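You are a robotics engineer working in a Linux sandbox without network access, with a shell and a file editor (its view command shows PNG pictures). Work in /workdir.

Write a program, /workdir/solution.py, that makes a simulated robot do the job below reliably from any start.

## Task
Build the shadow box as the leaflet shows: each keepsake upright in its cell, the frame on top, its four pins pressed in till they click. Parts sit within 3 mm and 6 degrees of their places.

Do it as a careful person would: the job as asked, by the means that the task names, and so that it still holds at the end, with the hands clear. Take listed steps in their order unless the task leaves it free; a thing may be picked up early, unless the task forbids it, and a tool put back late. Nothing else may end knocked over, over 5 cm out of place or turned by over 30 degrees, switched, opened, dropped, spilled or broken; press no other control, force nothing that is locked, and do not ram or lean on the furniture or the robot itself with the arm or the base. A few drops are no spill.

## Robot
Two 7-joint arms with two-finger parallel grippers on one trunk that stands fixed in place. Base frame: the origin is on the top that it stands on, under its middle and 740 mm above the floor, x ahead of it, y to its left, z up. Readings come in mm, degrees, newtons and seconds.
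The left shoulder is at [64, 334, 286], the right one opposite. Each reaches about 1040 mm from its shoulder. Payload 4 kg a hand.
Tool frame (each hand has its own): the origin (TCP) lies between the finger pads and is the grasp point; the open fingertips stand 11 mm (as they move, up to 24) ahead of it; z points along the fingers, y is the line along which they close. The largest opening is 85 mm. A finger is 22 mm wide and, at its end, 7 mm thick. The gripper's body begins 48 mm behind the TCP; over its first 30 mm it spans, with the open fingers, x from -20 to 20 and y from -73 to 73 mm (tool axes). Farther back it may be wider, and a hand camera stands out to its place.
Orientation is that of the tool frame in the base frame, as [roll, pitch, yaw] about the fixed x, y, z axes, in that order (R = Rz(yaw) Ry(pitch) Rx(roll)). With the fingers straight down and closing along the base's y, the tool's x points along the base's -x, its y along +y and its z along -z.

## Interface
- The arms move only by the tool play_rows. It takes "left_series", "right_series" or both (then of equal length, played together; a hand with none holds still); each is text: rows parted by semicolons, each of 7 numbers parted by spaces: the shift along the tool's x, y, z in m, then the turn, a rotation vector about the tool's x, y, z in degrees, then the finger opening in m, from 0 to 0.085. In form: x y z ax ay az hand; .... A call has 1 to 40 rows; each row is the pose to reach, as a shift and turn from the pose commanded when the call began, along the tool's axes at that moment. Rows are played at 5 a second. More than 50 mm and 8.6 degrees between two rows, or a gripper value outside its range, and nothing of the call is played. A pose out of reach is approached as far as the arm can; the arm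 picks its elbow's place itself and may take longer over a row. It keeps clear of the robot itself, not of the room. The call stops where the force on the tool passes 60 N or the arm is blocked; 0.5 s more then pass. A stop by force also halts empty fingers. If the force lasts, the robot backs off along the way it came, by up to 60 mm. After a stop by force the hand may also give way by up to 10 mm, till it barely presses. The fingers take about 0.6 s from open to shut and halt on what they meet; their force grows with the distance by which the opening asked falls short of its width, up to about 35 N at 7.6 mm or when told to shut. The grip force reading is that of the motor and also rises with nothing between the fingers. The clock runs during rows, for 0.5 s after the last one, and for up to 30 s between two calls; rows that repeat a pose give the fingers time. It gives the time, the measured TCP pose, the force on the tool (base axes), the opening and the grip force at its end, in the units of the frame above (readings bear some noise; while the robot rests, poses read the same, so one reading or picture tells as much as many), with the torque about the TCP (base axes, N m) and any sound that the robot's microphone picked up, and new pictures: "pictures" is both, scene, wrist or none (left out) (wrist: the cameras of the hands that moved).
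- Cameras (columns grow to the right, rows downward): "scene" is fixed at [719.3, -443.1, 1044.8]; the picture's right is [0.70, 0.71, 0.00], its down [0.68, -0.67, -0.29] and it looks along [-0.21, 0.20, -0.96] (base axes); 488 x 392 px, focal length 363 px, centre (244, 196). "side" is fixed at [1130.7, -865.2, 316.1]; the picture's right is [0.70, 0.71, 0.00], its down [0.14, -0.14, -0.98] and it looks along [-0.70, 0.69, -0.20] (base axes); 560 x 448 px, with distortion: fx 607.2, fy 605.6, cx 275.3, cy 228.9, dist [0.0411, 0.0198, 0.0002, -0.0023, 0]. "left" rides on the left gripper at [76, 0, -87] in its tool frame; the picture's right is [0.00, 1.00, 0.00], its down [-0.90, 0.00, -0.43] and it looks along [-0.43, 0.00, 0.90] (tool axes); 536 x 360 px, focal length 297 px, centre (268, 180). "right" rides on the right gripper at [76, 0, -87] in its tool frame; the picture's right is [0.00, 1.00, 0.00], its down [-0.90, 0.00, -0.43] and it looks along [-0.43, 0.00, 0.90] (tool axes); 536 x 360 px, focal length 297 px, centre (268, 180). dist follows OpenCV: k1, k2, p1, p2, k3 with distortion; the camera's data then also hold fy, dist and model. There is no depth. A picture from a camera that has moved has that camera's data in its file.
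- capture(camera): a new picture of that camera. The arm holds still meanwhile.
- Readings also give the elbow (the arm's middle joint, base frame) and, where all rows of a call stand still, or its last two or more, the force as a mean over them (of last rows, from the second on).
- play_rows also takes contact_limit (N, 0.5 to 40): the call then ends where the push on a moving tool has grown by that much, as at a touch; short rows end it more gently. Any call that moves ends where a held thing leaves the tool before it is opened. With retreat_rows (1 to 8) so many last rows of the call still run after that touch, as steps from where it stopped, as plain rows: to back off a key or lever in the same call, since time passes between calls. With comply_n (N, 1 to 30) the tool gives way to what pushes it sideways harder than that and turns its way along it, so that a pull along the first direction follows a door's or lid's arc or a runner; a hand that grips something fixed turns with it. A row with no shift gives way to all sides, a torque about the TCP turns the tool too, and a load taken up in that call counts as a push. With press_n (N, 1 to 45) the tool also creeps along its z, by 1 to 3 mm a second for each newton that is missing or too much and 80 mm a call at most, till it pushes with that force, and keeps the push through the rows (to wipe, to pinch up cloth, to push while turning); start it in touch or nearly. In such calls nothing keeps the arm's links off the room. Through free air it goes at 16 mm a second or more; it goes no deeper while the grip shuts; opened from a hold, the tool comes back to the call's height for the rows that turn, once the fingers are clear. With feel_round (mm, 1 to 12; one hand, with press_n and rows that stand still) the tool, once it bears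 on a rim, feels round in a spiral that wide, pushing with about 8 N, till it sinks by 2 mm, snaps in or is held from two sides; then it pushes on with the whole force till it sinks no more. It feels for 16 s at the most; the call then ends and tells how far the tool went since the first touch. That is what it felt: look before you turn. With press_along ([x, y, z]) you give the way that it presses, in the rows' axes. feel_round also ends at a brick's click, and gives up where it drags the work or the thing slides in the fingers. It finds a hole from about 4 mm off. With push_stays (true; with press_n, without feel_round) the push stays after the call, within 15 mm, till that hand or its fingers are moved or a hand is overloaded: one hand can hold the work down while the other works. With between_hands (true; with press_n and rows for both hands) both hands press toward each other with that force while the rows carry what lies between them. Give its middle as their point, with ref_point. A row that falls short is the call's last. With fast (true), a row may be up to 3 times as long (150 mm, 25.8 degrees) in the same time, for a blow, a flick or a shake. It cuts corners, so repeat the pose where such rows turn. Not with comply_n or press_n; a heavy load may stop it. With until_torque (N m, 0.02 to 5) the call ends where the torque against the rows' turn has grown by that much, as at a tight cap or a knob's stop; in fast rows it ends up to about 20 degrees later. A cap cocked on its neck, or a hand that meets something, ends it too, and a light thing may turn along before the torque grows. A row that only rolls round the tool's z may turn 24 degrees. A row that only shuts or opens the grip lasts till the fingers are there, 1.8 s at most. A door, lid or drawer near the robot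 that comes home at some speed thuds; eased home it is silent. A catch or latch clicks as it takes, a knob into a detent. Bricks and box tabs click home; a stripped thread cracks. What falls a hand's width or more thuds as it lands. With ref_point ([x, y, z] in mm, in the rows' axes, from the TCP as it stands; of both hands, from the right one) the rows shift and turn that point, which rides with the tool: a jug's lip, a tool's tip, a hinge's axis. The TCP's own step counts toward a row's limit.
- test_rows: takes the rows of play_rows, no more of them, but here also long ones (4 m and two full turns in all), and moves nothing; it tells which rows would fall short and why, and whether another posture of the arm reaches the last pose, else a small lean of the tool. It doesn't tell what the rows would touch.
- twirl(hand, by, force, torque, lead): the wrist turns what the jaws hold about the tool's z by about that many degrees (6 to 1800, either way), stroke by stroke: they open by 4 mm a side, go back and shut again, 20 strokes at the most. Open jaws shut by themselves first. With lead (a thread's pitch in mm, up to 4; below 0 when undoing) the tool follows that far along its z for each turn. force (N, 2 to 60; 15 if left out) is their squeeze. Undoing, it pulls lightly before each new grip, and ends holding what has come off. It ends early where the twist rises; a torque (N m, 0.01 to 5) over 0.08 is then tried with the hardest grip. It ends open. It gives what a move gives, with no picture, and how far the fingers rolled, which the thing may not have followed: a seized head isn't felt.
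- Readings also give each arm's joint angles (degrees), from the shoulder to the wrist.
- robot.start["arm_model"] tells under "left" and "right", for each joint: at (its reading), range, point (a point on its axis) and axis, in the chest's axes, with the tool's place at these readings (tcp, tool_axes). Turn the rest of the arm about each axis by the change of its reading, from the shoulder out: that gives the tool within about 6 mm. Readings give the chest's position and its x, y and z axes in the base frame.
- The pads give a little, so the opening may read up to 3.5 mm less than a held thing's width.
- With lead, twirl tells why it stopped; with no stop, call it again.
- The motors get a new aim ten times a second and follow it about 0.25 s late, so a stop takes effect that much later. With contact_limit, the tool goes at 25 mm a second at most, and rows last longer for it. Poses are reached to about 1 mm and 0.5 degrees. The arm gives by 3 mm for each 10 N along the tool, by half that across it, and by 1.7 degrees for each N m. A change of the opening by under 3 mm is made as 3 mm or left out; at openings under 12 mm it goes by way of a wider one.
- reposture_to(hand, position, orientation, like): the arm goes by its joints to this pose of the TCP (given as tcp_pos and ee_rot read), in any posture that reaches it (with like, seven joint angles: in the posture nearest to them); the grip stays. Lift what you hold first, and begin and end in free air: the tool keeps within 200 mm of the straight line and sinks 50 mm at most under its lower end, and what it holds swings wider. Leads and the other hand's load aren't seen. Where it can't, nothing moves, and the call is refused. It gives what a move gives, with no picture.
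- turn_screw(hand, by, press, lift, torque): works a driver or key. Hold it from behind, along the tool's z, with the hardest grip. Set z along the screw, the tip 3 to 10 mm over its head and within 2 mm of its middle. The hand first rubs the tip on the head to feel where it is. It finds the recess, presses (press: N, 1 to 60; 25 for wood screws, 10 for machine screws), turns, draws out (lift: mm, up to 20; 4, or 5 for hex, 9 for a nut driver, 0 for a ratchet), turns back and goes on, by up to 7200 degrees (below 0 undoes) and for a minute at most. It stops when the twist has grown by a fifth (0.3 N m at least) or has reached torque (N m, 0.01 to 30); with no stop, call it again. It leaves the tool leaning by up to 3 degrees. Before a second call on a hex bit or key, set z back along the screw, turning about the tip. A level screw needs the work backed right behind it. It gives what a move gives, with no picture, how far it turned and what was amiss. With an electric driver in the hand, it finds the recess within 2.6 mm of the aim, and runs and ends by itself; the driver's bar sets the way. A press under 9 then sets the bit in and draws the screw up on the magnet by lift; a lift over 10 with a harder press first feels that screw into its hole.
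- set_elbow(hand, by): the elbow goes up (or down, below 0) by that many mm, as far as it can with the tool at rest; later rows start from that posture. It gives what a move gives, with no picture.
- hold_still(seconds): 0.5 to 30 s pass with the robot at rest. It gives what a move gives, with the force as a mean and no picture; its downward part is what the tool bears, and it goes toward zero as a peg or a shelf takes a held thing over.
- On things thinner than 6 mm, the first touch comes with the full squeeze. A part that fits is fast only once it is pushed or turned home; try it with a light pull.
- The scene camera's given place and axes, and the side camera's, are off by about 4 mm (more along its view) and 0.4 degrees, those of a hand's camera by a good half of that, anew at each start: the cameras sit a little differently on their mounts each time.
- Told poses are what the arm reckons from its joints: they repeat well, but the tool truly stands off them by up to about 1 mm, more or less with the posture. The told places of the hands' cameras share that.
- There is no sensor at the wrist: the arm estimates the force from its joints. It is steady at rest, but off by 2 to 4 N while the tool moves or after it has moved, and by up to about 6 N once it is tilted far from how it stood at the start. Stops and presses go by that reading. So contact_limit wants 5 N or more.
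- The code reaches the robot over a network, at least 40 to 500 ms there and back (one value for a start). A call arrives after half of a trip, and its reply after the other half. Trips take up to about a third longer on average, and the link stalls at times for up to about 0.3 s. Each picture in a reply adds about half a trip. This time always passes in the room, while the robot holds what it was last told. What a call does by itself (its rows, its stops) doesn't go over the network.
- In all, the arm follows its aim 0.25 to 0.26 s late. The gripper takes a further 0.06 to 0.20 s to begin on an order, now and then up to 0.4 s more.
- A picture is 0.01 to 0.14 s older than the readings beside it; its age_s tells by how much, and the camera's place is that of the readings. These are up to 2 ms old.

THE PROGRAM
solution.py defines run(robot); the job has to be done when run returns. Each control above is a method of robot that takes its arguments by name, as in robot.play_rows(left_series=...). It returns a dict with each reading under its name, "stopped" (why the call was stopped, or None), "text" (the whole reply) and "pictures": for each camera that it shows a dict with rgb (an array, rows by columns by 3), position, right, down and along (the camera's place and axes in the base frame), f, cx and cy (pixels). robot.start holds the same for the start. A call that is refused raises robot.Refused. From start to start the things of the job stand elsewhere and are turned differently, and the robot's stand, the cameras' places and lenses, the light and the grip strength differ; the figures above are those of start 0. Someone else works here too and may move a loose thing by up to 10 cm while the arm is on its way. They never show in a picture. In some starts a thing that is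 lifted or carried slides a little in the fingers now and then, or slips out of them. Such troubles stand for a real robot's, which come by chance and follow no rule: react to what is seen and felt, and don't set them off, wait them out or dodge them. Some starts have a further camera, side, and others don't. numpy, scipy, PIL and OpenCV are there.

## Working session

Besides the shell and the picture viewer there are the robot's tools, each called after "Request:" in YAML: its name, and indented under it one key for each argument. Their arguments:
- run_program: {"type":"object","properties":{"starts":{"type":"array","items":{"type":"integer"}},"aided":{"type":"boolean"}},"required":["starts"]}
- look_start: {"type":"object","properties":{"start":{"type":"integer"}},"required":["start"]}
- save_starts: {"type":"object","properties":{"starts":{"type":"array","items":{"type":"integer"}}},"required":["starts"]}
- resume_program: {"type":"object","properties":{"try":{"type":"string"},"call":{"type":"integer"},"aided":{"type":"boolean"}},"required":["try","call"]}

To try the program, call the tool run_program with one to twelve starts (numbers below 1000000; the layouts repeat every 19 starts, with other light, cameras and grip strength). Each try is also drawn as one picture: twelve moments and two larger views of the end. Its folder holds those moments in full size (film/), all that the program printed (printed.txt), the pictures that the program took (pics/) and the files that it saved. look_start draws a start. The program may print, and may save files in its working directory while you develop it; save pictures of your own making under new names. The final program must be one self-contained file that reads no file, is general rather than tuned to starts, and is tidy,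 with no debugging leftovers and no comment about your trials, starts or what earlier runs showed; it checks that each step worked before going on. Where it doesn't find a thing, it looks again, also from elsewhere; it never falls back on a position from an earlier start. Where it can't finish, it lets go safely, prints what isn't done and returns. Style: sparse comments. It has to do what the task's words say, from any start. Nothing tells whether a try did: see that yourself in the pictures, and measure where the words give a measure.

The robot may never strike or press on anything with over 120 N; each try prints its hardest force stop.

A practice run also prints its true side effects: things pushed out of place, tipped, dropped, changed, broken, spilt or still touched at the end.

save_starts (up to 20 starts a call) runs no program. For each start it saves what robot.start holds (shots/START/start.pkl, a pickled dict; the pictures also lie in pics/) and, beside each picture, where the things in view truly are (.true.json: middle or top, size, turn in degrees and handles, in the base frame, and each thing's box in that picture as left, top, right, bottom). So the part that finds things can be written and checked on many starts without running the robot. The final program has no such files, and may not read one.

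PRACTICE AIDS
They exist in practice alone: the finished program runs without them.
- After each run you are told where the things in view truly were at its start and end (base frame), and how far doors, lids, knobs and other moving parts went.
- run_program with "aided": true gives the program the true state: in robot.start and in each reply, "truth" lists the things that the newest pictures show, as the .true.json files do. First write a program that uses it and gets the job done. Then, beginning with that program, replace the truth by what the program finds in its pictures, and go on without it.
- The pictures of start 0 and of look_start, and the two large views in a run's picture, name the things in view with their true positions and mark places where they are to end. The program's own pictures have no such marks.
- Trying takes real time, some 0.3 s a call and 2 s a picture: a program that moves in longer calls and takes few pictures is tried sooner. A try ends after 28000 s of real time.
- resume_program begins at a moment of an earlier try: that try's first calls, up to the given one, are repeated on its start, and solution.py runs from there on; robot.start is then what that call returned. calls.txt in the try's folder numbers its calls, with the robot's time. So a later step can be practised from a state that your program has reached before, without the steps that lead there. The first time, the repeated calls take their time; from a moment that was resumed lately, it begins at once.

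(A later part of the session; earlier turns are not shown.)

Request:
run_program:
  starts: [4,22,43,44,27,28,32,33,34,20,21,26]

```text
start 4: the program crashed; ended at 45 s after 18 calls; force stops 0; side effects: none; picture: runs/045_start4/film.png
truly, at the start (base frame, mm): keepsake case middle [494.0, -288.0, 18.0], turned 0.0 degrees; lighthouse tile middle [248.0, -205.0, 19.0], turned -3.0 degrees; star tile middle [503.0, -97.0, 9.0], turned -178.0 degrees; boat tile middle [177.0, -282.0, 18.0], turned 97.0 degrees; compass tile middle [147.0, -110.0, 17.0], turned -112.0 degrees; heart tile middle [342.0, -300.0, 18.0], turned 28.0 degrees; bottle tile middle [195.0, 38.0, 10.0], turned 129.0 degrees; house tile middle [248.0, -282.0, 18.0], turned 1.0 degrees; photo tile middle [333.0, -205.0, 17.0], turned -3.0 degrees; spool tile middle [163.0, -205.0, 20.0], turned 0.0 degrees; long divider middle [736.0, -318.0, 17.0], turned -1.0 degrees; short divider middle [737.0, -252.0, 17.0], turned -1.0 degrees; long divider middle [736.0, -285.0, 17.0], turned -1.0 degrees; short divider middle [737.0, -219.0, 17.0], turned -1.0 degrees; glazed frame middle [740.0, -108.0, 20.0], turned -1.0 degrees; corner pin middle [217.0, -76.0, 15.0], turned 33.0 degrees
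truly, at the end (base frame, mm): keepsake case middle [494.0, -288.0, 18.0], turned 0.0 degrees; lighthouse tile middle [248.0, -205.0, 19.0], turned -3.0 degrees; star tile middle [503.0, -97.0, 9.0], turned -178.0 degrees; boat tile middle [177.0, -282.0, 18.0], turned 97.0 degrees; compass tile middle [147.0, -110.0, 17.0], turned -112.0 degrees; heart tile middle [342.0, -300.0, 18.0], turned 28.0 degrees; bottle tile middle [195.0, 38.0, 10.0], turned 129.0 degrees; house tile middle [248.0, -282.0, 18.0], turned 1.0 degrees; photo tile middle [333.0, -205.0, 17.0], turned -3.0 degrees; spool tile middle [163.0, -205.0, 20.0], turned 0.0 degrees; long divider middle [736.0, -318.0, 17.0], turned -1.0 degrees; short divider middle [737.0, -252.0, 17.0], turned -1.0 degrees; long divider middle [736.0, -285.0, 17.0], turned -1.0 degrees; short divider middle [737.0, -219.0, 17.0], turned -1.0 degrees; glazed frame middle [740.0, -108.0, 20.0], turned -1.0 degrees; corner pin middle [217.0, -76.0, 15.0], turned 33.0 degrees
Traceback (most recent call last):
  File "solution.py", line 1905, in run
    def run(robot): _run(Counting(robot))
                    ~~~~^^^^^^^^^^^^^^^^^
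  File "solution.py", line 1845, in run
    work(job, job.steps())
    ~~~~^^^^^^^^^^^^^^^^^^
  File "solution.py", line 1833, in work
    if succeeds(robot, *steps[0]):
       ~~~~~~~~^^^^^^^^^^^^^^^^^^
  File "solution.py", line 1821, in succeeds
    task()
    ~~~~^^
  File "solution.py", line 1213, in calibrate
    self.look_at_case(260, [ahead])
    ~~~~~~~~~~~~~~~~~^^^^^^^^^^^^^^
  File "solution.py", line 1251, in look_at_case
    view = self.look_at(self.case[:3, 3], distance, yaws, 15, 140)
  File "solution.py", line 1166, in look_at
    arm.travel(self.vantage(arm, point, distance, yaws, lean, row), self.carry, opening, exactly=False)
               ~~~~~~~~~~~~^^^^^^^^^^^^^^^^^^^^^^^^^^^^^^^^^^^^^^^
  File "solution.py", line 1158, in vantage
    if cost < least and cost + 2 * (hidden := self.hidden(point, apply(T, arm.mount[:3, 3]))) < least:
                                              ~~~~~~~~~~~^^^^^^^^^^^^^^^^^^^^^^^^^^^^^^^^^^^
  File "solution.py", line 1148, in hidden
    return any(self.level(p) > p[2] for p in point + np.arange(3, 45, 3)[:, None] * unit(eye - point))
  File "solution.py", line 1148, in <genexpr>
    return any(self.level(p) > p[2] for p in point + np.arange(3, 45, 3)[:, None] * unit(eye - point))
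               ~~~~~~~~~~^^^
  File "solution.py", line 1077, in level
    return max([0] + [box.top[2, 3] for box in self.boxes() if covers(box, point)])
                                               ~~~~~~~~~~^^
  File "solution.py", line 1073, in boxes
    return [Box(self.board, 125, 142), Box(self.board @ shift(0, 122.5, BAR_TOP - BOARD_TOP), 100, 12),
                                           ~~~~~~~~~~~^~~~~~~~~~~~~~~~~~~~~~~~~~~~~~~~~~~~~~
ValueError: matmul: Input operand 0 does not have enough dimensions (has 0, gufunc core with signature (n?,k),(k,m?)->(n?,m?) requires 1)

start 22: the program crashed; ended at 43 s after 18 calls; force stops 0; side effects: none; picture: runs/045_start22/film.png
truly, at the start (base frame, mm): keepsake case middle [497.0, -237.0, 18.0], turned -7.0 degrees; lighthouse tile middle [248.0, -205.0, 19.0], turned -3.0 degrees; star tile middle [333.0, -128.0, 17.0], turned 0.0 degrees; boat tile middle [163.0, -282.0, 18.0], turned 3.0 degrees; compass tile middle [113.0, -130.0, 15.0], turned 41.0 degrees; heart tile middle [335.0, -316.0, 18.0], turned 1.0 degrees; bottle tile middle [152.0, 10.0, 10.0], turned 28.0 degrees; house tile middle [248.0, -282.0, 18.0], turned 1.0 degrees; photo tile middle [333.0, -205.0, 17.0], turned -3.0 degrees; spool tile middle [163.0, -205.0, 20.0], turned 0.0 degrees; long divider middle [747.0, -343.0, 17.0], turned 0.0 degrees; short divider middle [747.0, -277.0, 17.0], turned 0.0 degrees; long divider middle [747.0, -310.0, 17.0], turned 0.0 degrees; short divider middle [747.0, -244.0, 17.0], turned 0.0 degrees; glazed frame middle [749.0, -95.0, 20.0], turned -1.0 degrees; corner pin middle [193.0, -129.0, 14.0], turned -35.0 degrees
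truly, at the end (base frame, mm): keepsake case middle [497.0, -237.0, 18.0], turned -7.0 degrees; lighthouse tile middle [248.0, -205.0, 19.0], turned -3.0 degrees; star tile middle [333.0, -128.0, 17.0], turned 0.0 degrees; boat tile middle [163.0, -282.0, 18.0], turned 3.0 degrees; compass tile middle [113.0, -130.0, 15.0], turned 41.0 degrees; heart tile middle [335.0, -316.0, 18.0], turned 1.0 degrees; bottle tile middle [152.0, 10.0, 10.0], turned 28.0 degrees; house tile middle [248.0, -282.0, 18.0], turned 1.0 degrees; photo tile middle [333.0, -205.0, 17.0], turned -3.0 degrees; spool tile middle [163.0, -205.0, 20.0], turned 0.0 degrees; long divider middle [747.0, -343.0, 17.0], turned 0.0 degrees; short divider middle [747.0, -277.0, 17.0], turned 0.0 degrees; long divider middle [747.0, -310.0, 17.0], turned 0.0 degrees; short divider middle [747.0, -244.0, 17.0], turned 0.0 degrees; glazed frame middle [749.0, -95.0, 20.0], turned -1.0 degrees; corner pin middle [193.0, -129.0, 14.0], turned -35.0 degrees
Traceback (most recent call last):
  File "solution.py", line 1905, in run
    def run(robot): _run(Counting(robot))
                    ~~~~^^^^^^^^^^^^^^^^^
  File "solution.py", line 1845, in run
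    work(job, job.steps())
    ~~~~^^^^^^^^^^^^^^^^^^
  File "solution.py", line 1833, in work
    if succeeds(robot, *steps[0]):
       ~~~~~~~~^^^^^^^^^^^^^^^^^^
  File "solution.py", line 1821, in succeeds
    task()
    ~~~~^^
  File "solution.py", line 1213, in calibrate
    self.look_at_case(260, [ahead])
    ~~~~~~~~~~~~~~~~~^^^^^^^^^^^^^^
  File "solution.py", line 1251, in look_at_case
    view = self.look_at(self.case[:3, 3], distance, yaws, 15, 140)
  File "solution.py", line 1166, in look_at
    arm.travel(self.vantage(arm, point, distance, yaws, lean, row), self.carry, opening, exactly=False)
               ~~~~~~~~~~~~^^^^^^^^^^^^^^^^^^^^^^^^^^^^^^^^^^^^^^^
  File "solution.py", line 1158, in vantage
    if cost < least and cost + 2 * (hidden := self.hidden(point, apply(T, arm.mount[:3, 3]))) < least:
                                              ~~~~~~~~~~~^^^^^^^^^^^^^^^^^^^^^^^^^^^^^^^^^^^
  File "solution.py", line 1148, in hidden
    return any(self.level(p) > p[2] for p in point + np.arange(3, 45, 3)[:, None] * unit(eye - point))
  File "solution.py", line 1148, in <genexpr>
    return any(self.level(p) > p[2] for p in point + np.arange(3, 45, 3)[:, None] * unit(eye - point))
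               ~~~~~~~~~~^^^
  File "solution.py", line 1077, in level
    return max([0] + [box.top[2, 3] for box in self.boxes() if covers(box, point)])
                                               ~~~~~~~~~~^^
  File "solution.py", line 1073, in boxes
    return [Box(self.board, 125, 142), Box(self.board @ shift(0, 122.5, BAR_TOP - BOARD_TOP), 100, 12),
                                           ~~~~~~~~~~~^~~~~~~~~~~~~~~~~~~~~~~~~~~~~~~~~~~~~~
ValueError: matmul: Input operand 0 does not have enough dimensions (has 0, gufunc core with signature (n?,k),(k,m?)->(n?,m?) requires 1)

start 43: the program crashed; ended at 44 s after 18 calls; force stops 0; side effects: none; picture: runs/045_start43/film.png
truly, at the start (base frame, mm): keepsake case middle [496.0, -219.0, 18.0], turned -1.0 degrees; lighthouse tile middle [248.0, -205.0, 19.0], turned -3.0 degrees; star tile middle [333.0, -128.0, 17.0], turned 0.0 degrees; boat tile middle [165.0, -299.0, 18.0], turned 103.0 degrees; compass tile middle [138.0, -103.0, 17.0], turned -22.0 degrees; heart tile middle [333.0, -282.0, 18.0], turned 2.0 degrees; bottle tile middle [248.0, -128.0, 18.0], turned -2.0 degrees; house tile middle [248.0, -282.0, 18.0], turned 1.0 degrees; photo tile middle [333.0, -205.0, 17.0], turned -3.0 degrees; spool tile middle [117.0, -198.0, 19.0], turned 38.0 degrees; long divider middle [751.0, -328.0, 17.0], turned 1.0 degrees; short divider middle [750.0, -262.0, 17.0], turned 1.0 degrees; long divider middle [750.0, -295.0, 17.0], turned 1.0 degrees; short divider middle [749.0, -229.0, 17.0], turned 1.0 degrees; glazed frame middle [747.0, -118.0, 20.0], turned 1.0 degrees; corner pin middle [182.0, -238.0, 15.0], turned -174.0 degrees
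truly, at the end (base frame, mm): keepsake case middle [496.0, -219.0, 18.0], turned -1.0 degrees; lighthouse tile middle [248.0, -205.0, 19.0], turned -3.0 degrees; star tile middle [333.0, -128.0, 17.0], turned 0.0 degrees; boat tile middle [165.0, -299.0, 18.0], turned 103.0 degrees; compass tile middle [138.0, -103.0, 17.0], turned -22.0 degrees; heart tile middle [333.0, -282.0, 18.0], turned 2.0 degrees; bottle tile middle [248.0, -128.0, 18.0], turned -2.0 degrees; house tile middle [248.0, -282.0, 18.0], turned 1.0 degrees; photo tile middle [333.0, -205.0, 17.0], turned -3.0 degrees; spool tile middle [117.0, -198.0, 19.0], turned 38.0 degrees; long divider middle [751.0, -328.0, 17.0], turned 1.0 degrees; short divider middle [750.0, -262.0, 17.0], turned 1.0 degrees; long divider middle [750.0, -295.0, 17.0], turned 1.0 degrees; short divider middle [749.0, -229.0, 17.0], turned 1.0 degrees; glazed frame middle [747.0, -118.0, 20.0], turned 1.0 degrees; corner pin middle [182.0, -238.0, 15.0], turned -174.0 degrees
Traceback (most recent call last):
  File "solution.py", line 1905, in run
    def run(robot): _run(Counting(robot))
                    ~~~~^^^^^^^^^^^^^^^^^
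  File "solution.py", line 1845, in run
    work(job, job.steps())
    ~~~~^^^^^^^^^^^^^^^^^^
  File "solution.py", line 1833, in work
    if succeeds(robot, *steps[0]):
       ~~~~~~~~^^^^^^^^^^^^^^^^^^
  File "solution.py", line 1821, in succeeds
    task()
    ~~~~^^
  File "solution.py", line 1213, in calibrate
    self.look_at_case(260, [ahead])
    ~~~~~~~~~~~~~~~~~^^^^^^^^^^^^^^
  File "solution.py", line 1251, in look_at_case
    view = self.look_at(self.case[:3, 3], distance, yaws, 15, 140)
  File "solution.py", line 1166, in look_at
    arm.travel(self.vantage(arm, point, distance, yaws, lean, row), self.carry, opening, exactly=False)
               ~~~~~~~~~~~~^^^^^^^^^^^^^^^^^^^^^^^^^^^^^^^^^^^^^^^
  File "solution.py", line 1158, in vantage
    if cost < least and cost + 2 * (hidden := self.hidden(point, apply(T, arm.mount[:3, 3]))) < least:
                                              ~~~~~~~~~~~^^^^^^^^^^^^^^^^^^^^^^^^^^^^^^^^^^^
  File "solution.py", line 1148, in hidden
    return any(self.level(p) > p[2] for p in point + np.arange(3, 45, 3)[:, None] * unit(eye - point))
  File "solution.py", line 1148, in <genexpr>
    return any(self.level(p) > p[2] for p in point + np.arange(3, 45, 3)[:, None] * unit(eye - point))
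               ~~~~~~~~~~^^^
  File "solution.py", line 1077, in level
    return max([0] + [box.top[2, 3] for box in self.boxes() if covers(box, point)])
                                               ~~~~~~~~~~^^
  File "solution.py", line 1073, in boxes
    return [Box(self.board, 125, 142), Box(self.board @ shift(0, 122.5, BAR_TOP - BOARD_TOP), 100, 12),
                                           ~~~~~~~~~~~^~~~~~~~~~~~~~~~~~~~~~~~~~~~~~~~~~~~~~
ValueError: matmul: Input operand 0 does not have enough dimensions (has 0, gufunc core with signature (n?,k),(k,m?)->(n?,m?) requires 1)

start 44: the program crashed; ended at 42 s after 18 calls; force stops 0; side effects: none; picture: runs/045_start44/film.png
truly, at the start (base frame, mm): keepsake case middle [555.0, -192.0, 18.0], turned 0.0 degrees; lighthouse tile middle [298.0, -205.0, 19.0], turned -3.0 degrees; star tile middle [414.0, -114.0, 17.0], turned 106.0 degrees; boat tile middle [191.0, -311.0, 18.0], turned -146.0 degrees; compass tile middle [274.0, -107.0, 17.0], turned 112.0 degrees; heart tile middle [383.0, -282.0, 18.0], turned 2.0 degrees; bottle tile middle [297.0, 30.0, 10.0], turned 70.0 degrees; house tile middle [298.0, -282.0, 18.0], turned 1.0 degrees; photo tile middle [409.0, -203.0, 17.0], turned -97.0 degrees; spool tile middle [193.0, -168.0, 20.0], turned 180.0 degrees; long divider middle [785.0, -331.0, 17.0], turned 0.0 degrees; short divider middle [785.0, -265.0, 17.0], turned 0.0 degrees; long divider middle [785.0, -298.0, 17.0], turned 0.0 degrees; short divider middle [785.0, -232.0, 17.0], turned 0.0 degrees; glazed frame middle [785.0, -121.0, 20.0], turned 0.0 degrees; corner pin middle [223.0, -52.0, 27.0], turned -90.0 degrees
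truly, at the end (base frame, mm): keepsake case middle [555.0, -192.0, 18.0], turned 0.0 degrees; lighthouse tile middle [298.0, -205.0, 19.0], turned -3.0 degrees; star tile middle [414.0, -114.0, 17.0], turned 106.0 degrees; boat tile middle [191.0, -311.0, 18.0], turned -146.0 degrees; compass tile middle [274.0, -107.0, 17.0], turned 112.0 degrees; heart tile middle [383.0, -282.0, 18.0], turned 2.0 degrees; bottle tile middle [297.0, 30.0, 10.0], turned 70.0 degrees; house tile middle [298.0, -282.0, 18.0], turned 1.0 degrees; photo tile middle [409.0, -203.0, 17.0], turned -97.0 degrees; spool tile middle [193.0, -168.0, 20.0], turned 180.0 degrees; long divider middle [785.0, -331.0, 17.0], turned 0.0 degrees; short divider middle [785.0, -265.0, 17.0], turned 0.0 degrees; long divider middle [785.0, -298.0, 17.0], turned 0.0 degrees; short divider middle [785.0, -232.0, 17.0], turned 0.0 degrees; glazed frame middle [785.0, -121.0, 20.0], turned 0.0 degrees; corner pin middle [223.0, -52.0, 27.0], turned -90.0 degrees
Traceback (most recent call last):
  File "solution.py", line 1905, in run
    def run(robot): _run(Counting(robot))
                    ~~~~^^^^^^^^^^^^^^^^^
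  File "solution.py", line 1845, in run
    work(job, job.steps())
    ~~~~^^^^^^^^^^^^^^^^^^
  File "solution.py", line 1833, in work
    if succeeds(robot, *steps[0]):
       ~~~~~~~~^^^^^^^^^^^^^^^^^^
  File "solution.py", line 1821, in succeeds
    task()
    ~~~~^^
  File "solution.py", line 1213, in calibrate
    self.look_at_case(260, [ahead])
    ~~~~~~~~~~~~~~~~~^^^^^^^^^^^^^^
  File "solution.py", line 1251, in look_at_case
    view = self.look_at(self.case[:3, 3], distance, yaws, 15, 140)
  File "solution.py", line 1166, in look_at
    arm.travel(self.vantage(arm, point, distance, yaws, lean, row), self.carry, opening, exactly=False)
               ~~~~~~~~~~~~^^^^^^^^^^^^^^^^^^^^^^^^^^^^^^^^^^^^^^^
  File "solution.py", line 1158, in vantage
    if cost < least and cost + 2 * (hidden := self.hidden(point, apply(T, arm.mount[:3, 3]))) < least:
                                              ~~~~~~~~~~~^^^^^^^^^^^^^^^^^^^^^^^^^^^^^^^^^^^
  File "solution.py", line 1148, in hidden
    return any(self.level(p) > p[2] for p in point + np.arange(3, 45, 3)[:, None] * unit(eye - point))
  File "solution.py", line 1148, in <genexpr>
    return any(self.level(p) > p[2] for p in point + np.arange(3, 45, 3)[:, None] * unit(eye - point))
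               ~~~~~~~~~~^^^
  File "solution.py", line 1077, in level
    return max([0] + [box.top[2, 3] for box in self.boxes() if covers(box, point)])
                                               ~~~~~~~~~~^^
  File "solution.py", line 1073, in boxes
    return [Box(self.board, 125, 142), Box(self.board @ shift(0, 122.5, BAR_TOP - BOARD_TOP), 100, 12),
                                           ~~~~~~~~~~~^~~~~~~~~~~~~~~~~~~~~~~~~~~~~~~~~~~~~~
ValueError: matmul: Input operand 0 does not have enough dimensions (has 0, gufunc core with signature (n?,k),(k,m?)->(n?,m?) requires 1)

start 27: the program crashed; ended at 41 s after 18 calls; force stops 0; side effects: none; picture: runs/045_start27/film.png
truly, at the start (base frame, mm): keepsake case middle [502.0, -207.0, 18.0], turned 0.0 degrees; lighthouse tile middle [248.0, -205.0, 19.0], turned -3.0 degrees; star tile middle [333.0, -128.0, 17.0], turned 0.0 degrees; boat tile middle [156.0, -320.0, 17.0], turned -69.0 degrees; compass tile middle [127.0, -122.0, 17.0], turned -111.0 degrees; heart tile middle [340.0, -316.0, 18.0], turned -57.0 degrees; bottle tile middle [248.0, -128.0, 18.0], turned -2.0 degrees; house tile middle [248.0, -282.0, 18.0], turned 1.0 degrees; photo tile middle [333.0, -205.0, 17.0], turned -3.0 degrees; spool tile middle [137.0, -237.0, 20.0], turned 154.0 degrees; long divider middle [737.0, -330.0, 17.0], turned 1.0 degrees; short divider middle [736.0, -264.0, 17.0], turned 1.0 degrees; long divider middle [737.0, -297.0, 17.0], turned 1.0 degrees; short divider middle [735.0, -231.0, 17.0], turned 1.0 degrees; glazed frame middle [733.0, -121.0, 20.0], turned 1.0 degrees; corner pin middle [195.0, -157.0, 15.0], turned -56.0 degrees
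truly, at the end (base frame, mm): keepsake case middle [502.0, -207.0, 18.0], turned 0.0 degrees; lighthouse tile middle [248.0, -205.0, 19.0], turned -3.0 degrees; star tile middle [333.0, -128.0, 17.0], turned 0.0 degrees; boat tile middle [156.0, -320.0, 17.0], turned -69.0 degrees; compass tile middle [127.0, -122.0, 17.0], turned -111.0 degrees; heart tile middle [340.0, -316.0, 18.0], turned -57.0 degrees; bottle tile middle [248.0, -128.0, 18.0], turned -2.0 degrees; house tile middle [248.0, -282.0, 18.0], turned 1.0 degrees; photo tile middle [333.0, -205.0, 17.0], turned -3.0 degrees; spool tile middle [137.0, -237.0, 20.0], turned 154.0 degrees; long divider middle [737.0, -330.0, 17.0], turned 1.0 degrees; short divider middle [736.0, -264.0, 17.0], turned 1.0 degrees; long divider middle [737.0, -297.0, 17.0], turned 1.0 degrees; short divider middle [735.0, -231.0, 17.0], turned 1.0 degrees; glazed frame middle [733.0, -121.0, 20.0], turned 1.0 degrees; corner pin middle [195.0, -157.0, 15.0], turned -56.0 degrees
Traceback (most recent call last):
  File "solution.py", line 1905, in run
    def run(robot): _run(Counting(robot))
                    ~~~~^^^^^^^^^^^^^^^^^
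  File "solution.py", line 1845, in run
    work(job, job.steps())
    ~~~~^^^^^^^^^^^^^^^^^^
  File "solution.py", line 1833, in work
    if succeeds(robot, *steps[0]):
       ~~~~~~~~^^^^^^^^^^^^^^^^^^
  File "solution.py", line 1821, in succeeds
    task()
    ~~~~^^
  File "solution.py", line 1213, in calibrate
    self.look_at_case(260, [ahead])
    ~~~~~~~~~~~~~~~~~^^^^^^^^^^^^^^
  File "solution.py", line 1251, in look_at_case
    view = self.look_at(self.case[:3, 3], distance, yaws, 15, 140)
  File "solution.py", line 1166, in look_at
    arm.travel(self.vantage(arm, point, distance, yaws, lean, row), self.carry, opening, exactly=False)
               ~~~~~~~~~~~~^^^^^^^^^^^^^^^^^^^^^^^^^^^^^^^^^^^^^^^
  File "solution.py", line 1158, in vantage
    if cost < least and cost + 2 * (hidden := self.hidden(point, apply(T, arm.mount[:3, 3]))) < least:
                                              ~~~~~~~~~~~^^^^^^^^^^^^^^^^^^^^^^^^^^^^^^^^^^^
  File "solution.py", line 1148, in hidden
    return any(self.level(p) > p[2] for p in point + np.arange(3, 45, 3)[:, None] * unit(eye - point))
  File "solution.py", line 1148, in <genexpr>
    return any(self.level(p) > p[2] for p in point + np.arange(3, 45, 3)[:, None] * unit(eye - point))
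               ~~~~~~~~~~^^^
  File "solution.py", line 1077, in level
    return max([0] + [box.top[2, 3] for box in self.boxes() if covers(box, point)])
                                               ~~~~~~~~~~^^
  File "solution.py", line 1073, in boxes
    return [Box(self.board, 125, 142), Box(self.board @ shift(0, 122.5, BAR_TOP - BOARD_TOP), 100, 12),
                                           ~~~~~~~~~~~^~~~~~~~~~~~~~~~~~~~~~~~~~~~~~~~~~~~~~
ValueError: matmul: Input operand 0 does not have enough dimensions (has 0, gufunc core with signature (n?,k),(k,m?)->(n?,m?) requires 1)

start 28: the program crashed; ended at 42 s after 18 calls; force stops 0; side effects: none; picture: runs/045_start28/film.png
truly, at the start (base frame, mm): keepsake case middle [495.0, -182.0, 18.0], turned 0.0 degrees; lighthouse tile middle [248.0, -205.0, 19.0], turned -3.0 degrees; star tile middle [333.0, -128.0, 17.0], turned 0.0 degrees; boat tile middle [163.0, -282.0, 18.0], turned 3.0 degrees; compass tile middle [109.0, -102.0, 14.0], turned 163.0 degrees; heart tile middle [333.0, -282.0, 18.0], turned 2.0 degrees; bottle tile middle [248.0, -128.0, 18.0], turned -2.0 degrees; house tile middle [238.0, -310.0, 18.0], turned -111.0 degrees; photo tile middle [333.0, -205.0, 17.0], turned -3.0 degrees; spool tile middle [137.0, -215.0, 20.0], turned 173.0 degrees; long divider middle [755.0, -319.0, 17.0], turned 2.0 degrees; short divider middle [753.0, -254.0, 17.0], turned 2.0 degrees; long divider middle [754.0, -286.0, 17.0], turned 2.0 degrees; short divider middle [752.0, -221.0, 17.0], turned 2.0 degrees; glazed frame middle [748.0, -110.0, 20.0], turned 2.0 degrees; corner pin middle [186.0, -108.0, 15.0], turned 176.0 degrees
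truly, at the end (base frame, mm): keepsake case middle [495.0, -182.0, 18.0], turned 0.0 degrees; lighthouse tile middle [248.0, -205.0, 19.0], turned -3.0 degrees; star tile middle [333.0, -128.0, 17.0], turned 0.0 degrees; boat tile middle [163.0, -282.0, 18.0], turned 3.0 degrees; compass tile middle [109.0, -102.0, 14.0], turned 163.0 degrees; heart tile middle [333.0, -282.0, 18.0], turned 2.0 degrees; bottle tile middle [248.0, -128.0, 18.0], turned -2.0 degrees; house tile middle [238.0, -310.0, 18.0], turned -111.0 degrees; photo tile middle [333.0, -205.0, 17.0], turned -3.0 degrees; spool tile middle [137.0, -215.0, 20.0], turned 173.0 degrees; long divider middle [755.0, -319.0, 17.0], turned 2.0 degrees; short divider middle [753.0, -254.0, 17.0], turned 2.0 degrees; long divider middle [754.0, -286.0, 17.0], turned 2.0 degrees; short divider middle [752.0, -221.0, 17.0], turned 2.0 degrees; glazed frame middle [748.0, -110.0, 20.0], turned 2.0 degrees; corner pin middle [186.0, -108.0, 15.0], turned 176.0 degrees
Traceback (most recent call last):
  File "solution.py", line 1905, in run
    def run(robot): _run(Counting(robot))
                    ~~~~^^^^^^^^^^^^^^^^^
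  File "solution.py", line 1845, in run
    work(job, job.steps())
    ~~~~^^^^^^^^^^^^^^^^^^
  File "solution.py", line 1833, in work
    if succeeds(robot, *steps[0]):
       ~~~~~~~~^^^^^^^^^^^^^^^^^^
  File "solution.py", line 1821, in succeeds
    task()
    ~~~~^^
  File "solution.py", line 1213, in calibrate
    self.look_at_case(260, [ahead])
    ~~~~~~~~~~~~~~~~~^^^^^^^^^^^^^^
  File "solution.py", line 1251, in look_at_case
    view = self.look_at(self.case[:3, 3], distance, yaws, 15, 140)
  File "solution.py", line 1166, in look_at
    arm.travel(self.vantage(arm, point, distance, yaws, lean, row), self.carry, opening, exactly=False)
               ~~~~~~~~~~~~^^^^^^^^^^^^^^^^^^^^^^^^^^^^^^^^^^^^^^^
  File "solution.py", line 1158, in vantage
    if cost < least and cost + 2 * (hidden := self.hidden(point, apply(T, arm.mount[:3, 3]))) < least:
                                              ~~~~~~~~~~~^^^^^^^^^^^^^^^^^^^^^^^^^^^^^^^^^^^
  File "solution.py", line 1148, in hidden
    return any(self.level(p) > p[2] for p in point + np.arange(3, 45, 3)[:, None] * unit(eye - point))
  File "solution.py", line 1148, in <genexpr>
    return any(self.level(p) > p[2] for p in point + np.arange(3, 45, 3)[:, None] * unit(eye - point))
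               ~~~~~~~~~~^^^
  File "solution.py", line 1077, in level
    return max([0] + [box.top[2, 3] for box in self.boxes() if covers(box, point)])
                                               ~~~~~~~~~~^^
  File "solution.py", line 1073, in boxes
    return [Box(self.board, 125, 142), Box(self.board @ shift(0, 122.5, BAR_TOP - BOARD_TOP), 100, 12),
                                           ~~~~~~~~~~~^~~~~~~~~~~~~~~~~~~~~~~~~~~~~~~~~~~~~~
ValueError: matmul: Input operand 0 does not have enough dimensions (has 0, gufunc core with signature (n?,k),(k,m?)->(n?,m?) requires 1)

start 32: the program crashed; ended at 47 s after 18 calls; force stops 0; side effects: none; picture: runs/045_start32/film.png
truly, at the start (base frame, mm): keepsake case middle [497.0, -186.0, 18.0], turned -4.0 degrees; lighthouse tile middle [248.0, -205.0, 19.0], turned -3.0 degrees; star tile middle [333.0, -128.0, 17.0], turned 0.0 degrees; boat tile middle [155.0, -295.0, 18.0], turned 30.0 degrees; compass tile middle [105.0, -78.0, 14.0], turned 24.0 degrees; heart tile middle [333.0, -282.0, 18.0], turned 2.0 degrees; bottle tile middle [209.0, 47.0, 10.0], turned -91.0 degrees; house tile middle [248.0, -282.0, 18.0], turned 1.0 degrees; photo tile middle [333.0, -205.0, 17.0], turned -3.0 degrees; spool tile middle [163.0, -205.0, 20.0], turned 0.0 degrees; long divider middle [752.0, -331.0, 17.0], turned 3.0 degrees; short divider middle [749.0, -265.0, 17.0], turned 3.0 degrees; long divider middle [750.0, -298.0, 17.0], turned 3.0 degrees; short divider middle [747.0, -232.0, 17.0], turned 3.0 degrees; glazed frame middle [741.0, -121.0, 20.0], turned 3.0 degrees; corner pin middle [168.0, -84.0, 15.0], turned -102.0 degrees
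truly, at the end (base frame, mm): keepsake case middle [497.0, -186.0, 18.0], turned -4.0 degrees; lighthouse tile middle [248.0, -205.0, 19.0], turned -3.0 degrees; star tile middle [333.0, -128.0, 17.0], turned 0.0 degrees; boat tile middle [155.0, -295.0, 18.0], turned 30.0 degrees; compass tile middle [105.0, -78.0, 14.0], turned 24.0 degrees; heart tile middle [333.0, -282.0, 18.0], turned 2.0 degrees; bottle tile middle [209.0, 47.0, 10.0], turned -91.0 degrees; house tile middle [248.0, -282.0, 18.0], turned 1.0 degrees; photo tile middle [333.0, -205.0, 17.0], turned -3.0 degrees; spool tile middle [163.0, -205.0, 20.0], turned 0.0 degrees; long divider middle [752.0, -331.0, 17.0], turned 3.0 degrees; short divider middle [749.0, -265.0, 17.0], turned 3.0 degrees; long divider middle [750.0, -298.0, 17.0], turned 3.0 degrees; short divider middle [747.0, -232.0, 17.0], turned 3.0 degrees; glazed frame middle [741.0, -121.0, 20.0], turned 3.0 degrees; corner pin middle [168.0, -84.0, 15.0], turned -102.0 degrees
Traceback (most recent call last):
  File "solution.py", line 1905, in run
    def run(robot): _run(Counting(robot))
                    ~~~~^^^^^^^^^^^^^^^^^
  File "solution.py", line 1845, in run
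    work(job, job.steps())
    ~~~~^^^^^^^^^^^^^^^^^^
  File "solution.py", line 1833, in work
    if succeeds(robot, *steps[0]):
       ~~~~~~~~^^^^^^^^^^^^^^^^^^
  File "solution.py", line 1821, in succeeds
    task()
    ~~~~^^
  File "solution.py", line 1213, in calibrate
    self.look_at_case(260, [ahead])
    ~~~~~~~~~~~~~~~~~^^^^^^^^^^^^^^
  File "solution.py", line 1251, in look_at_case
    view = self.look_at(self.case[:3, 3], distance, yaws, 15, 140)
  File "solution.py", line 1166, in look_at
    arm.travel(self.vantage(arm, point, distance, yaws, lean, row), self.carry, opening, exactly=False)
               ~~~~~~~~~~~~^^^^^^^^^^^^^^^^^^^^^^^^^^^^^^^^^^^^^^^
  File "solution.py", line 1158, in vantage
    if cost < least and cost + 2 * (hidden := self.hidden(point, apply(T, arm.mount[:3, 3]))) < least:
                                              ~~~~~~~~~~~^^^^^^^^^^^^^^^^^^^^^^^^^^^^^^^^^^^
  File "solution.py", line 1148, in hidden
    return any(self.level(p) > p[2] for p in point + np.arange(3, 45, 3)[:, None] * unit(eye - point))
  File "solution.py", line 1148, in <genexpr>
    return any(self.level(p) > p[2] for p in point + np.arange(3, 45, 3)[:, None] * unit(eye - point))
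               ~~~~~~~~~~^^^
  File "solution.py", line 1077, in level
    return max([0] + [box.top[2, 3] for box in self.boxes() if covers(box, point)])
                                               ~~~~~~~~~~^^
  File "solution.py", line 1073, in boxes
    return [Box(self.board, 125, 142), Box(self.board @ shift(0, 122.5, BAR_TOP - BOARD_TOP), 100, 12),
                                           ~~~~~~~~~~~^~~~~~~~~~~~~~~~~~~~~~~~~~~~~~~~~~~~~~
ValueError: matmul: Input operand 0 does not have enough dimensions (has 0, gufunc core with signature (n?,k),(k,m?)->(n?,m?) requires 1)

start 33: the program crashed; ended at 43 s after 18 calls; force stops 0; side effects: none; picture: runs/045_start33/film.png
truly, at the start (base frame, mm): keepsake case middle [518.0, -219.0, 18.0], turned 90.0 degrees; lighthouse tile middle [248.0, -205.0, 19.0], turned -3.0 degrees; star tile middle [333.0, -128.0, 17.0], turned 0.0 degrees; boat tile middle [163.0, -282.0, 18.0], turned 3.0 degrees; compass tile middle [227.0, -131.0, 17.0], turned -49.0 degrees; heart tile middle [333.0, -282.0, 18.0], turned 2.0 degrees; bottle tile middle [170.0, 28.0, 10.0], turned 102.0 degrees; house tile middle [248.0, -282.0, 18.0], turned 1.0 degrees; photo tile middle [333.0, -205.0, 17.0], turned -3.0 degrees; spool tile middle [118.0, -198.0, 19.0], turned -154.0 degrees; long divider middle [748.0, -326.0, 17.0], turned 0.0 degrees; short divider middle [748.0, -260.0, 17.0], turned 0.0 degrees; long divider middle [748.0, -293.0, 17.0], turned 0.0 degrees; short divider middle [748.0, -227.0, 17.0], turned 0.0 degrees; glazed frame middle [745.0, -91.0, 20.0], turned 7.0 degrees; corner pin middle [173.0, -52.0, 27.0], turned -90.0 degrees
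truly, at the end (base frame, mm): keepsake case middle [518.0, -219.0, 18.0], turned 90.0 degrees; lighthouse tile middle [248.0, -205.0, 19.0], turned -3.0 degrees; star tile middle [333.0, -128.0, 17.0], turned 0.0 degrees; boat tile middle [163.0, -282.0, 18.0], turned 3.0 degrees; compass tile middle [227.0, -131.0, 17.0], turned -49.0 degrees; heart tile middle [333.0, -282.0, 18.0], turned 2.0 degrees; bottle tile middle [170.0, 28.0, 10.0], turned 102.0 degrees; house tile middle [248.0, -282.0, 18.0], turned 1.0 degrees; photo tile middle [333.0, -205.0, 17.0], turned -3.0 degrees; spool tile middle [118.0, -198.0, 19.0], turned -154.0 degrees; long divider middle [748.0, -326.0, 17.0], turned 0.0 degrees; short divider middle [748.0, -260.0, 17.0], turned 0.0 degrees; long divider middle [748.0, -293.0, 17.0], turned 0.0 degrees; short divider middle [748.0, -227.0, 17.0], turned 0.0 degrees; glazed frame middle [745.0, -91.0, 20.0], turned 7.0 degrees; corner pin middle [173.0, -52.0, 27.0], turned -90.0 degrees
Traceback (most recent call last):
  File "solution.py", line 1905, in run
    def run(robot): _run(Counting(robot))
                    ~~~~^^^^^^^^^^^^^^^^^
  File "solution.py", line 1845, in run
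    work(job, job.steps())
    ~~~~^^^^^^^^^^^^^^^^^^
  File "solution.py", line 1833, in work
    if succeeds(robot, *steps[0]):
       ~~~~~~~~^^^^^^^^^^^^^^^^^^
  File "solution.py", line 1821, in succeeds
    task()
    ~~~~^^
  File "solution.py", line 1213, in calibrate
    self.look_at_case(260, [ahead])
    ~~~~~~~~~~~~~~~~~^^^^^^^^^^^^^^
  File "solution.py", line 1251, in look_at_case
    view = self.look_at(self.case[:3, 3], distance, yaws, 15, 140)
  File "solution.py", line 1166, in look_at
    arm.travel(self.vantage(arm, point, distance, yaws, lean, row), self.carry, opening, exactly=False)
               ~~~~~~~~~~~~^^^^^^^^^^^^^^^^^^^^^^^^^^^^^^^^^^^^^^^
  File "solution.py", line 1158, in vantage
    if cost < least and cost + 2 * (hidden := self.hidden(point, apply(T, arm.mount[:3, 3]))) < least:
                                              ~~~~~~~~~~~^^^^^^^^^^^^^^^^^^^^^^^^^^^^^^^^^^^
  File "solution.py", line 1148, in hidden
    return any(self.level(p) > p[2] for p in point + np.arange(3, 45, 3)[:, None] * unit(eye - point))
  File "solution.py", line 1148, in <genexpr>
    return any(self.level(p) > p[2] for p in point + np.arange(3, 45, 3)[:, None] * unit(eye - point))
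               ~~~~~~~~~~^^^
  File "solution.py", line 1077, in level
    return max([0] + [box.top[2, 3] for box in self.boxes() if covers(box, point)])
                                               ~~~~~~~~~~^^
  File "solution.py", line 1073, in boxes
    return [Box(self.board, 125, 142), Box(self.board @ shift(0, 122.5, BAR_TOP - BOARD_TOP), 100, 12),
                                           ~~~~~~~~~~~^~~~~~~~~~~~~~~~~~~~~~~~~~~~~~~~~~~~~~
ValueError: matmul: Input operand 0 does not have enough dimensions (has 0, gufunc core with signature (n?,k),(k,m?)->(n?,m?) requires 1)

start 34: the program crashed; ended at 46 s after 18 calls; force stops 0; side effects: none; picture: runs/045_start34/film.png
truly, at the start (base frame, mm): keepsake case middle [505.0, -192.0, 18.0], turned 0.0 degrees; lighthouse tile middle [248.0, -205.0, 19.0], turned -3.0 degrees; star tile middle [441.0, -56.0, 9.0], turned -45.0 degrees; boat tile middle [163.0, -282.0, 18.0], turned 3.0 degrees; compass tile middle [163.0, -128.0, 17.0], turned -1.0 degrees; heart tile middle [355.0, -320.0, 17.0], turned -25.0 degrees; bottle tile middle [226.0, 29.0, 10.0], turned 173.0 degrees; house tile middle [248.0, -282.0, 18.0], turned 1.0 degrees; photo tile middle [328.0, -169.0, 17.0], turned -53.0 degrees; spool tile middle [163.0, -205.0, 20.0], turned 0.0 degrees; long divider middle [735.0, -314.0, 17.0], turned -4.0 degrees; short divider middle [740.0, -248.0, 17.0], turned -4.0 degrees; long divider middle [737.0, -281.0, 17.0], turned -4.0 degrees; short divider middle [742.0, -215.0, 17.0], turned -4.0 degrees; glazed frame middle [749.0, -105.0, 20.0], turned -4.0 degrees; corner pin middle [221.0, -74.0, 14.0], turned -121.0 degrees
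truly, at the end (base frame, mm): keepsake case middle [505.0, -192.0, 18.0], turned 0.0 degrees; lighthouse tile middle [248.0, -205.0, 19.0], turned -3.0 degrees; star tile middle [441.0, -56.0, 9.0], turned -45.0 degrees; boat tile middle [163.0, -282.0, 18.0], turned 3.0 degrees; compass tile middle [163.0, -128.0, 17.0], turned -1.0 degrees; heart tile middle [355.0, -320.0, 17.0], turned -25.0 degrees; bottle tile middle [226.0, 29.0, 10.0], turned 173.0 degrees; house tile middle [248.0, -282.0, 18.0], turned 1.0 degrees; photo tile middle [328.0, -169.0, 17.0], turned -53.0 degrees; spool tile middle [163.0, -205.0, 20.0], turned 0.0 degrees; long divider middle [735.0, -314.0, 17.0], turned -4.0 degrees; short divider middle [740.0, -248.0, 17.0], turned -4.0 degrees; long divider middle [737.0, -281.0, 17.0], turned -4.0 degrees; short divider middle [742.0, -215.0, 17.0], turned -4.0 degrees; glazed frame middle [749.0, -105.0, 20.0], turned -4.0 degrees; corner pin middle [221.0, -74.0, 14.0], turned -121.0 degrees
Traceback (most recent call last):
  File "solution.py", line 1905, in run
    def run(robot): _run(Counting(robot))
                    ~~~~^^^^^^^^^^^^^^^^^
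  File "solution.py", line 1845, in run
    work(job, job.steps())
    ~~~~^^^^^^^^^^^^^^^^^^
  File "solution.py", line 1833, in work
    if succeeds(robot, *steps[0]):
       ~~~~~~~~^^^^^^^^^^^^^^^^^^
  File "solution.py", line 1821, in succeeds
    task()
    ~~~~^^
  File "solution.py", line 1213, in calibrate
    self.look_at_case(260, [ahead])
    ~~~~~~~~~~~~~~~~~^^^^^^^^^^^^^^
  File "solution.py", line 1251, in look_at_case
    view = self.look_at(self.case[:3, 3], distance, yaws, 15, 140)
  File "solution.py", line 1166, in look_at
    arm.travel(self.vantage(arm, point, distance, yaws, lean, row), self.carry, opening, exactly=False)
               ~~~~~~~~~~~~^^^^^^^^^^^^^^^^^^^^^^^^^^^^^^^^^^^^^^^
  File "solution.py", line 1158, in vantage
    if cost < least and cost + 2 * (hidden := self.hidden(point, apply(T, arm.mount[:3, 3]))) < least:
                                              ~~~~~~~~~~~^^^^^^^^^^^^^^^^^^^^^^^^^^^^^^^^^^^
  File "solution.py", line 1148, in hidden
    return any(self.level(p) > p[2] for p in point + np.arange(3, 45, 3)[:, None] * unit(eye - point))
  File "solution.py", line 1148, in <genexpr>
    return any(self.level(p) > p[2] for p in point + np.arange(3, 45, 3)[:, None] * unit(eye - point))
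               ~~~~~~~~~~^^^
  File "solution.py", line 1077, in level
    return max([0] + [box.top[2, 3] for box in self.boxes() if covers(box, point)])
                                               ~~~~~~~~~~^^
  File "solution.py", line 1073, in boxes
    return [Box(self.board, 125, 142), Box(self.board @ shift(0, 122.5, BAR_TOP - BOARD_TOP), 100, 12),
                                           ~~~~~~~~~~~^~~~~~~~~~~~~~~~~~~~~~~~~~~~~~~~~~~~~~
ValueError: matmul: Input operand 0 does not have enough dimensions (has 0, gufunc core with signature (n?,k),(k,m?)->(n?,m?) requires 1)

start 20: the program crashed; ended at 49 s after 18 calls; force stops 0; side effects: none; picture: runs/045_start20/film.png
truly, at the start (base frame, mm): keepsake case middle [560.0, -181.0, 18.0], turned 91.0 degrees; lighthouse tile middle [298.0, -205.0, 19.0], turned -3.0 degrees; star tile middle [399.0, -105.0, 17.0], turned -150.0 degrees; boat tile middle [161.0, -321.0, 15.0], turned -164.0 degrees; compass tile middle [231.0, -104.0, 17.0], turned -93.0 degrees; heart tile middle [383.0, -282.0, 18.0], turned 2.0 degrees; bottle tile middle [298.0, -128.0, 18.0], turned -2.0 degrees; house tile middle [298.0, -282.0, 18.0], turned 1.0 degrees; photo tile middle [409.0, -200.0, 17.0], turned 167.0 degrees; spool tile middle [153.0, -220.0, 16.0], turned -91.0 degrees; long divider middle [778.0, -347.0, 17.0], turned -3.0 degrees; short divider middle [781.0, -281.0, 17.0], turned -3.0 degrees; long divider middle [779.0, -314.0, 17.0], turned -3.0 degrees; short divider middle [782.0, -248.0, 17.0], turned -3.0 degrees; glazed frame middle [782.0, -101.0, 20.0], turned -100.0 degrees; corner pin middle [172.0, -79.0, 15.0], turned -133.0 degrees
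truly, at the end (base frame, mm): keepsake case middle [560.0, -181.0, 18.0], turned 91.0 degrees; lighthouse tile middle [298.0, -205.0, 19.0], turned -3.0 degrees; star tile middle [399.0, -105.0, 17.0], turned -150.0 degrees; boat tile middle [161.0, -321.0, 15.0], turned -164.0 degrees; compass tile middle [231.0, -104.0, 17.0], turned -93.0 degrees; heart tile middle [383.0, -282.0, 18.0], turned 2.0 degrees; bottle tile middle [298.0, -128.0, 18.0], turned -2.0 degrees; house tile middle [298.0, -282.0, 18.0], turned 1.0 degrees; photo tile middle [409.0, -200.0, 17.0], turned 167.0 degrees; spool tile middle [153.0, -220.0, 16.0], turned -91.0 degrees; long divider middle [778.0, -347.0, 17.0], turned -3.0 degrees; short divider middle [781.0, -281.0, 17.0], turned -3.0 degrees; long divider middle [779.0, -314.0, 17.0], turned -3.0 degrees; short divider middle [782.0, -248.0, 17.0], turned -3.0 degrees; glazed frame middle [782.0, -101.0, 20.0], turned -100.0 degrees; corner pin middle [172.0, -79.0, 15.0], turned -133.0 degrees
Traceback (most recent call last):
  File "solution.py", line 1905, in run
    def run(robot): _run(Counting(robot))
                    ~~~~^^^^^^^^^^^^^^^^^
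  File "solution.py", line 1845, in run
    work(job, job.steps())
    ~~~~^^^^^^^^^^^^^^^^^^
  File "solution.py", line 1833, in work
    if succeeds(robot, *steps[0]):
       ~~~~~~~~^^^^^^^^^^^^^^^^^^
  File "solution.py", line 1821, in succeeds
    task()
    ~~~~^^
  File "solution.py", line 1213, in calibrate
    self.look_at_case(260, [ahead])
    ~~~~~~~~~~~~~~~~~^^^^^^^^^^^^^^
  File "solution.py", line 1251, in look_at_case
    view = self.look_at(self.case[:3, 3], distance, yaws, 15, 140)
  File "solution.py", line 1166, in look_at
    arm.travel(self.vantage(arm, point, distance, yaws, lean, row), self.carry, opening, exactly=False)
               ~~~~~~~~~~~~^^^^^^^^^^^^^^^^^^^^^^^^^^^^^^^^^^^^^^^
  File "solution.py", line 1158, in vantage
    if cost < least and cost + 2 * (hidden := self.hidden(point, apply(T, arm.mount[:3, 3]))) < least:
                                              ~~~~~~~~~~~^^^^^^^^^^^^^^^^^^^^^^^^^^^^^^^^^^^
  File "solution.py", line 1148, in hidden
    return any(self.level(p) > p[2] for p in point + np.arange(3, 45, 3)[:, None] * unit(eye - point))
  File "solution.py", line 1148, in <genexpr>
    return any(self.level(p) > p[2] for p in point + np.arange(3, 45, 3)[:, None] * unit(eye - point))
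               ~~~~~~~~~~^^^
  File "solution.py", line 1077, in level
    return max([0] + [box.top[2, 3] for box in self.boxes() if covers(box, point)])
                                               ~~~~~~~~~~^^
  File "solution.py", line 1073, in boxes
    return [Box(self.board, 125, 142), Box(self.board @ shift(0, 122.5, BAR_TOP - BOARD_TOP), 100, 12),
                                           ~~~~~~~~~~~^~~~~~~~~~~~~~~~~~~~~~~~~~~~~~~~~~~~~~
ValueError: matmul: Input operand 0 does not have enough dimensions (has 0, gufunc core with signature (n?,k),(k,m?)->(n?,m?) requires 1)

start 21: the program crashed; ended at 44 s after 18 calls; force stops 0; side effects: none; picture: runs/045_start21/film.png
truly, at the start (base frame, mm): keepsake case middle [515.0, -172.0, 18.0], turned -82.0 degrees; lighthouse tile middle [248.0, -205.0, 19.0], turned -3.0 degrees; star tile middle [333.0, -128.0, 17.0], turned 0.0 degrees; boat tile middle [163.0, -282.0, 18.0], turned 3.0 degrees; compass tile middle [116.0, -83.0, 15.0], turned 39.0 degrees; heart tile middle [329.0, -305.0, 18.0], turned -169.0 degrees; bottle tile middle [181.0, 17.0, 10.0], turned -6.0 degrees; house tile middle [247.0, -320.0, 18.0], turned 38.0 degrees; photo tile middle [333.0, -205.0, 17.0], turned -3.0 degrees; spool tile middle [163.0, -205.0, 20.0], turned 0.0 degrees; long divider middle [758.0, -328.0, 17.0], turned 2.0 degrees; short divider middle [755.0, -262.0, 17.0], turned 2.0 degrees; long divider middle [756.0, -295.0, 17.0], turned 2.0 degrees; short divider middle [754.0, -229.0, 17.0], turned 2.0 degrees; glazed frame middle [749.0, -118.0, 20.0], turned 2.0 degrees; corner pin middle [112.0, -220.0, 6.0], turned -160.0 degrees
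truly, at the end (base frame, mm): keepsake case middle [515.0, -172.0, 18.0], turned -82.0 degrees; lighthouse tile middle [248.0, -205.0, 19.0], turned -3.0 degrees; star tile middle [333.0, -128.0, 17.0], turned 0.0 degrees; boat tile middle [163.0, -282.0, 18.0], turned 3.0 degrees; compass tile middle [116.0, -83.0, 15.0], turned 39.0 degrees; heart tile middle [329.0, -305.0, 18.0], turned -169.0 degrees; bottle tile middle [181.0, 17.0, 10.0], turned -6.0 degrees; house tile middle [247.0, -320.0, 18.0], turned 38.0 degrees; photo tile middle [333.0, -205.0, 17.0], turned -3.0 degrees; spool tile middle [163.0, -205.0, 20.0], turned 0.0 degrees; long divider middle [758.0, -328.0, 17.0], turned 2.0 degrees; short divider middle [755.0, -262.0, 17.0], turned 2.0 degrees; long divider middle [756.0, -295.0, 17.0], turned 2.0 degrees; short divider middle [754.0, -229.0, 17.0], turned 2.0 degrees; glazed frame middle [749.0, -118.0, 20.0], turned 2.0 degrees; corner pin middle [112.0, -220.0, 6.0], turned -160.0 degrees
Traceback (most recent call last):
  File "solution.py", line 1905, in run
    def run(robot): _run(Counting(robot))
                    ~~~~^^^^^^^^^^^^^^^^^
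  File "solution.py", line 1845, in run
    work(job, job.steps())
    ~~~~^^^^^^^^^^^^^^^^^^
  File "solution.py", line 1833, in work
    if succeeds(robot, *steps[0]):
       ~~~~~~~~^^^^^^^^^^^^^^^^^^
  File "solution.py", line 1821, in succeeds
    task()
    ~~~~^^
  File "solution.py", line 1213, in calibrate
    self.look_at_case(260, [ahead])
    ~~~~~~~~~~~~~~~~~^^^^^^^^^^^^^^
  File "solution.py", line 1251, in look_at_case
    view = self.look_at(self.case[:3, 3], distance, yaws, 15, 140)
  File "solution.py", line 1166, in look_at
    arm.travel(self.vantage(arm, point, distance, yaws, lean, row), self.carry, opening, exactly=False)
               ~~~~~~~~~~~~^^^^^^^^^^^^^^^^^^^^^^^^^^^^^^^^^^^^^^^
  File "solution.py", line 1158, in vantage
    if cost < least and cost + 2 * (hidden := self.hidden(point, apply(T, arm.mount[:3, 3]))) < least:
                                              ~~~~~~~~~~~^^^^^^^^^^^^^^^^^^^^^^^^^^^^^^^^^^^
  File "solution.py", line 1148, in hidden
    return any(self.level(p) > p[2] for p in point + np.arange(3, 45, 3)[:, None] * unit(eye - point))
  File "solution.py", line 1148, in <genexpr>
    return any(self.level(p) > p[2] for p in point + np.arange(3, 45, 3)[:, None] * unit(eye - point))
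               ~~~~~~~~~~^^^
  File "solution.py", line 1077, in level
    return max([0] + [box.top[2, 3] for box in self.boxes() if covers(box, point)])
                                               ~~~~~~~~~~^^
  File "solution.py", line 1073, in boxes
    return [Box(self.board, 125, 142), Box(self.board @ shift(0, 122.5, BAR_TOP - BOARD_TOP), 100, 12),
                                           ~~~~~~~~~~~^~~~~~~~~~~~~~~~~~~~~~~~~~~~~~~~~~~~~~
ValueError: matmul: Input operand 0 does not have enough dimensions (has 0, gufunc core with signature (n?,k),(k,m?)->(n?,m?) requires 1)

start 26: the program crashed; ended at 44 s after 18 calls; force stops 0; side effects: none; picture: runs/045_start26/film.png
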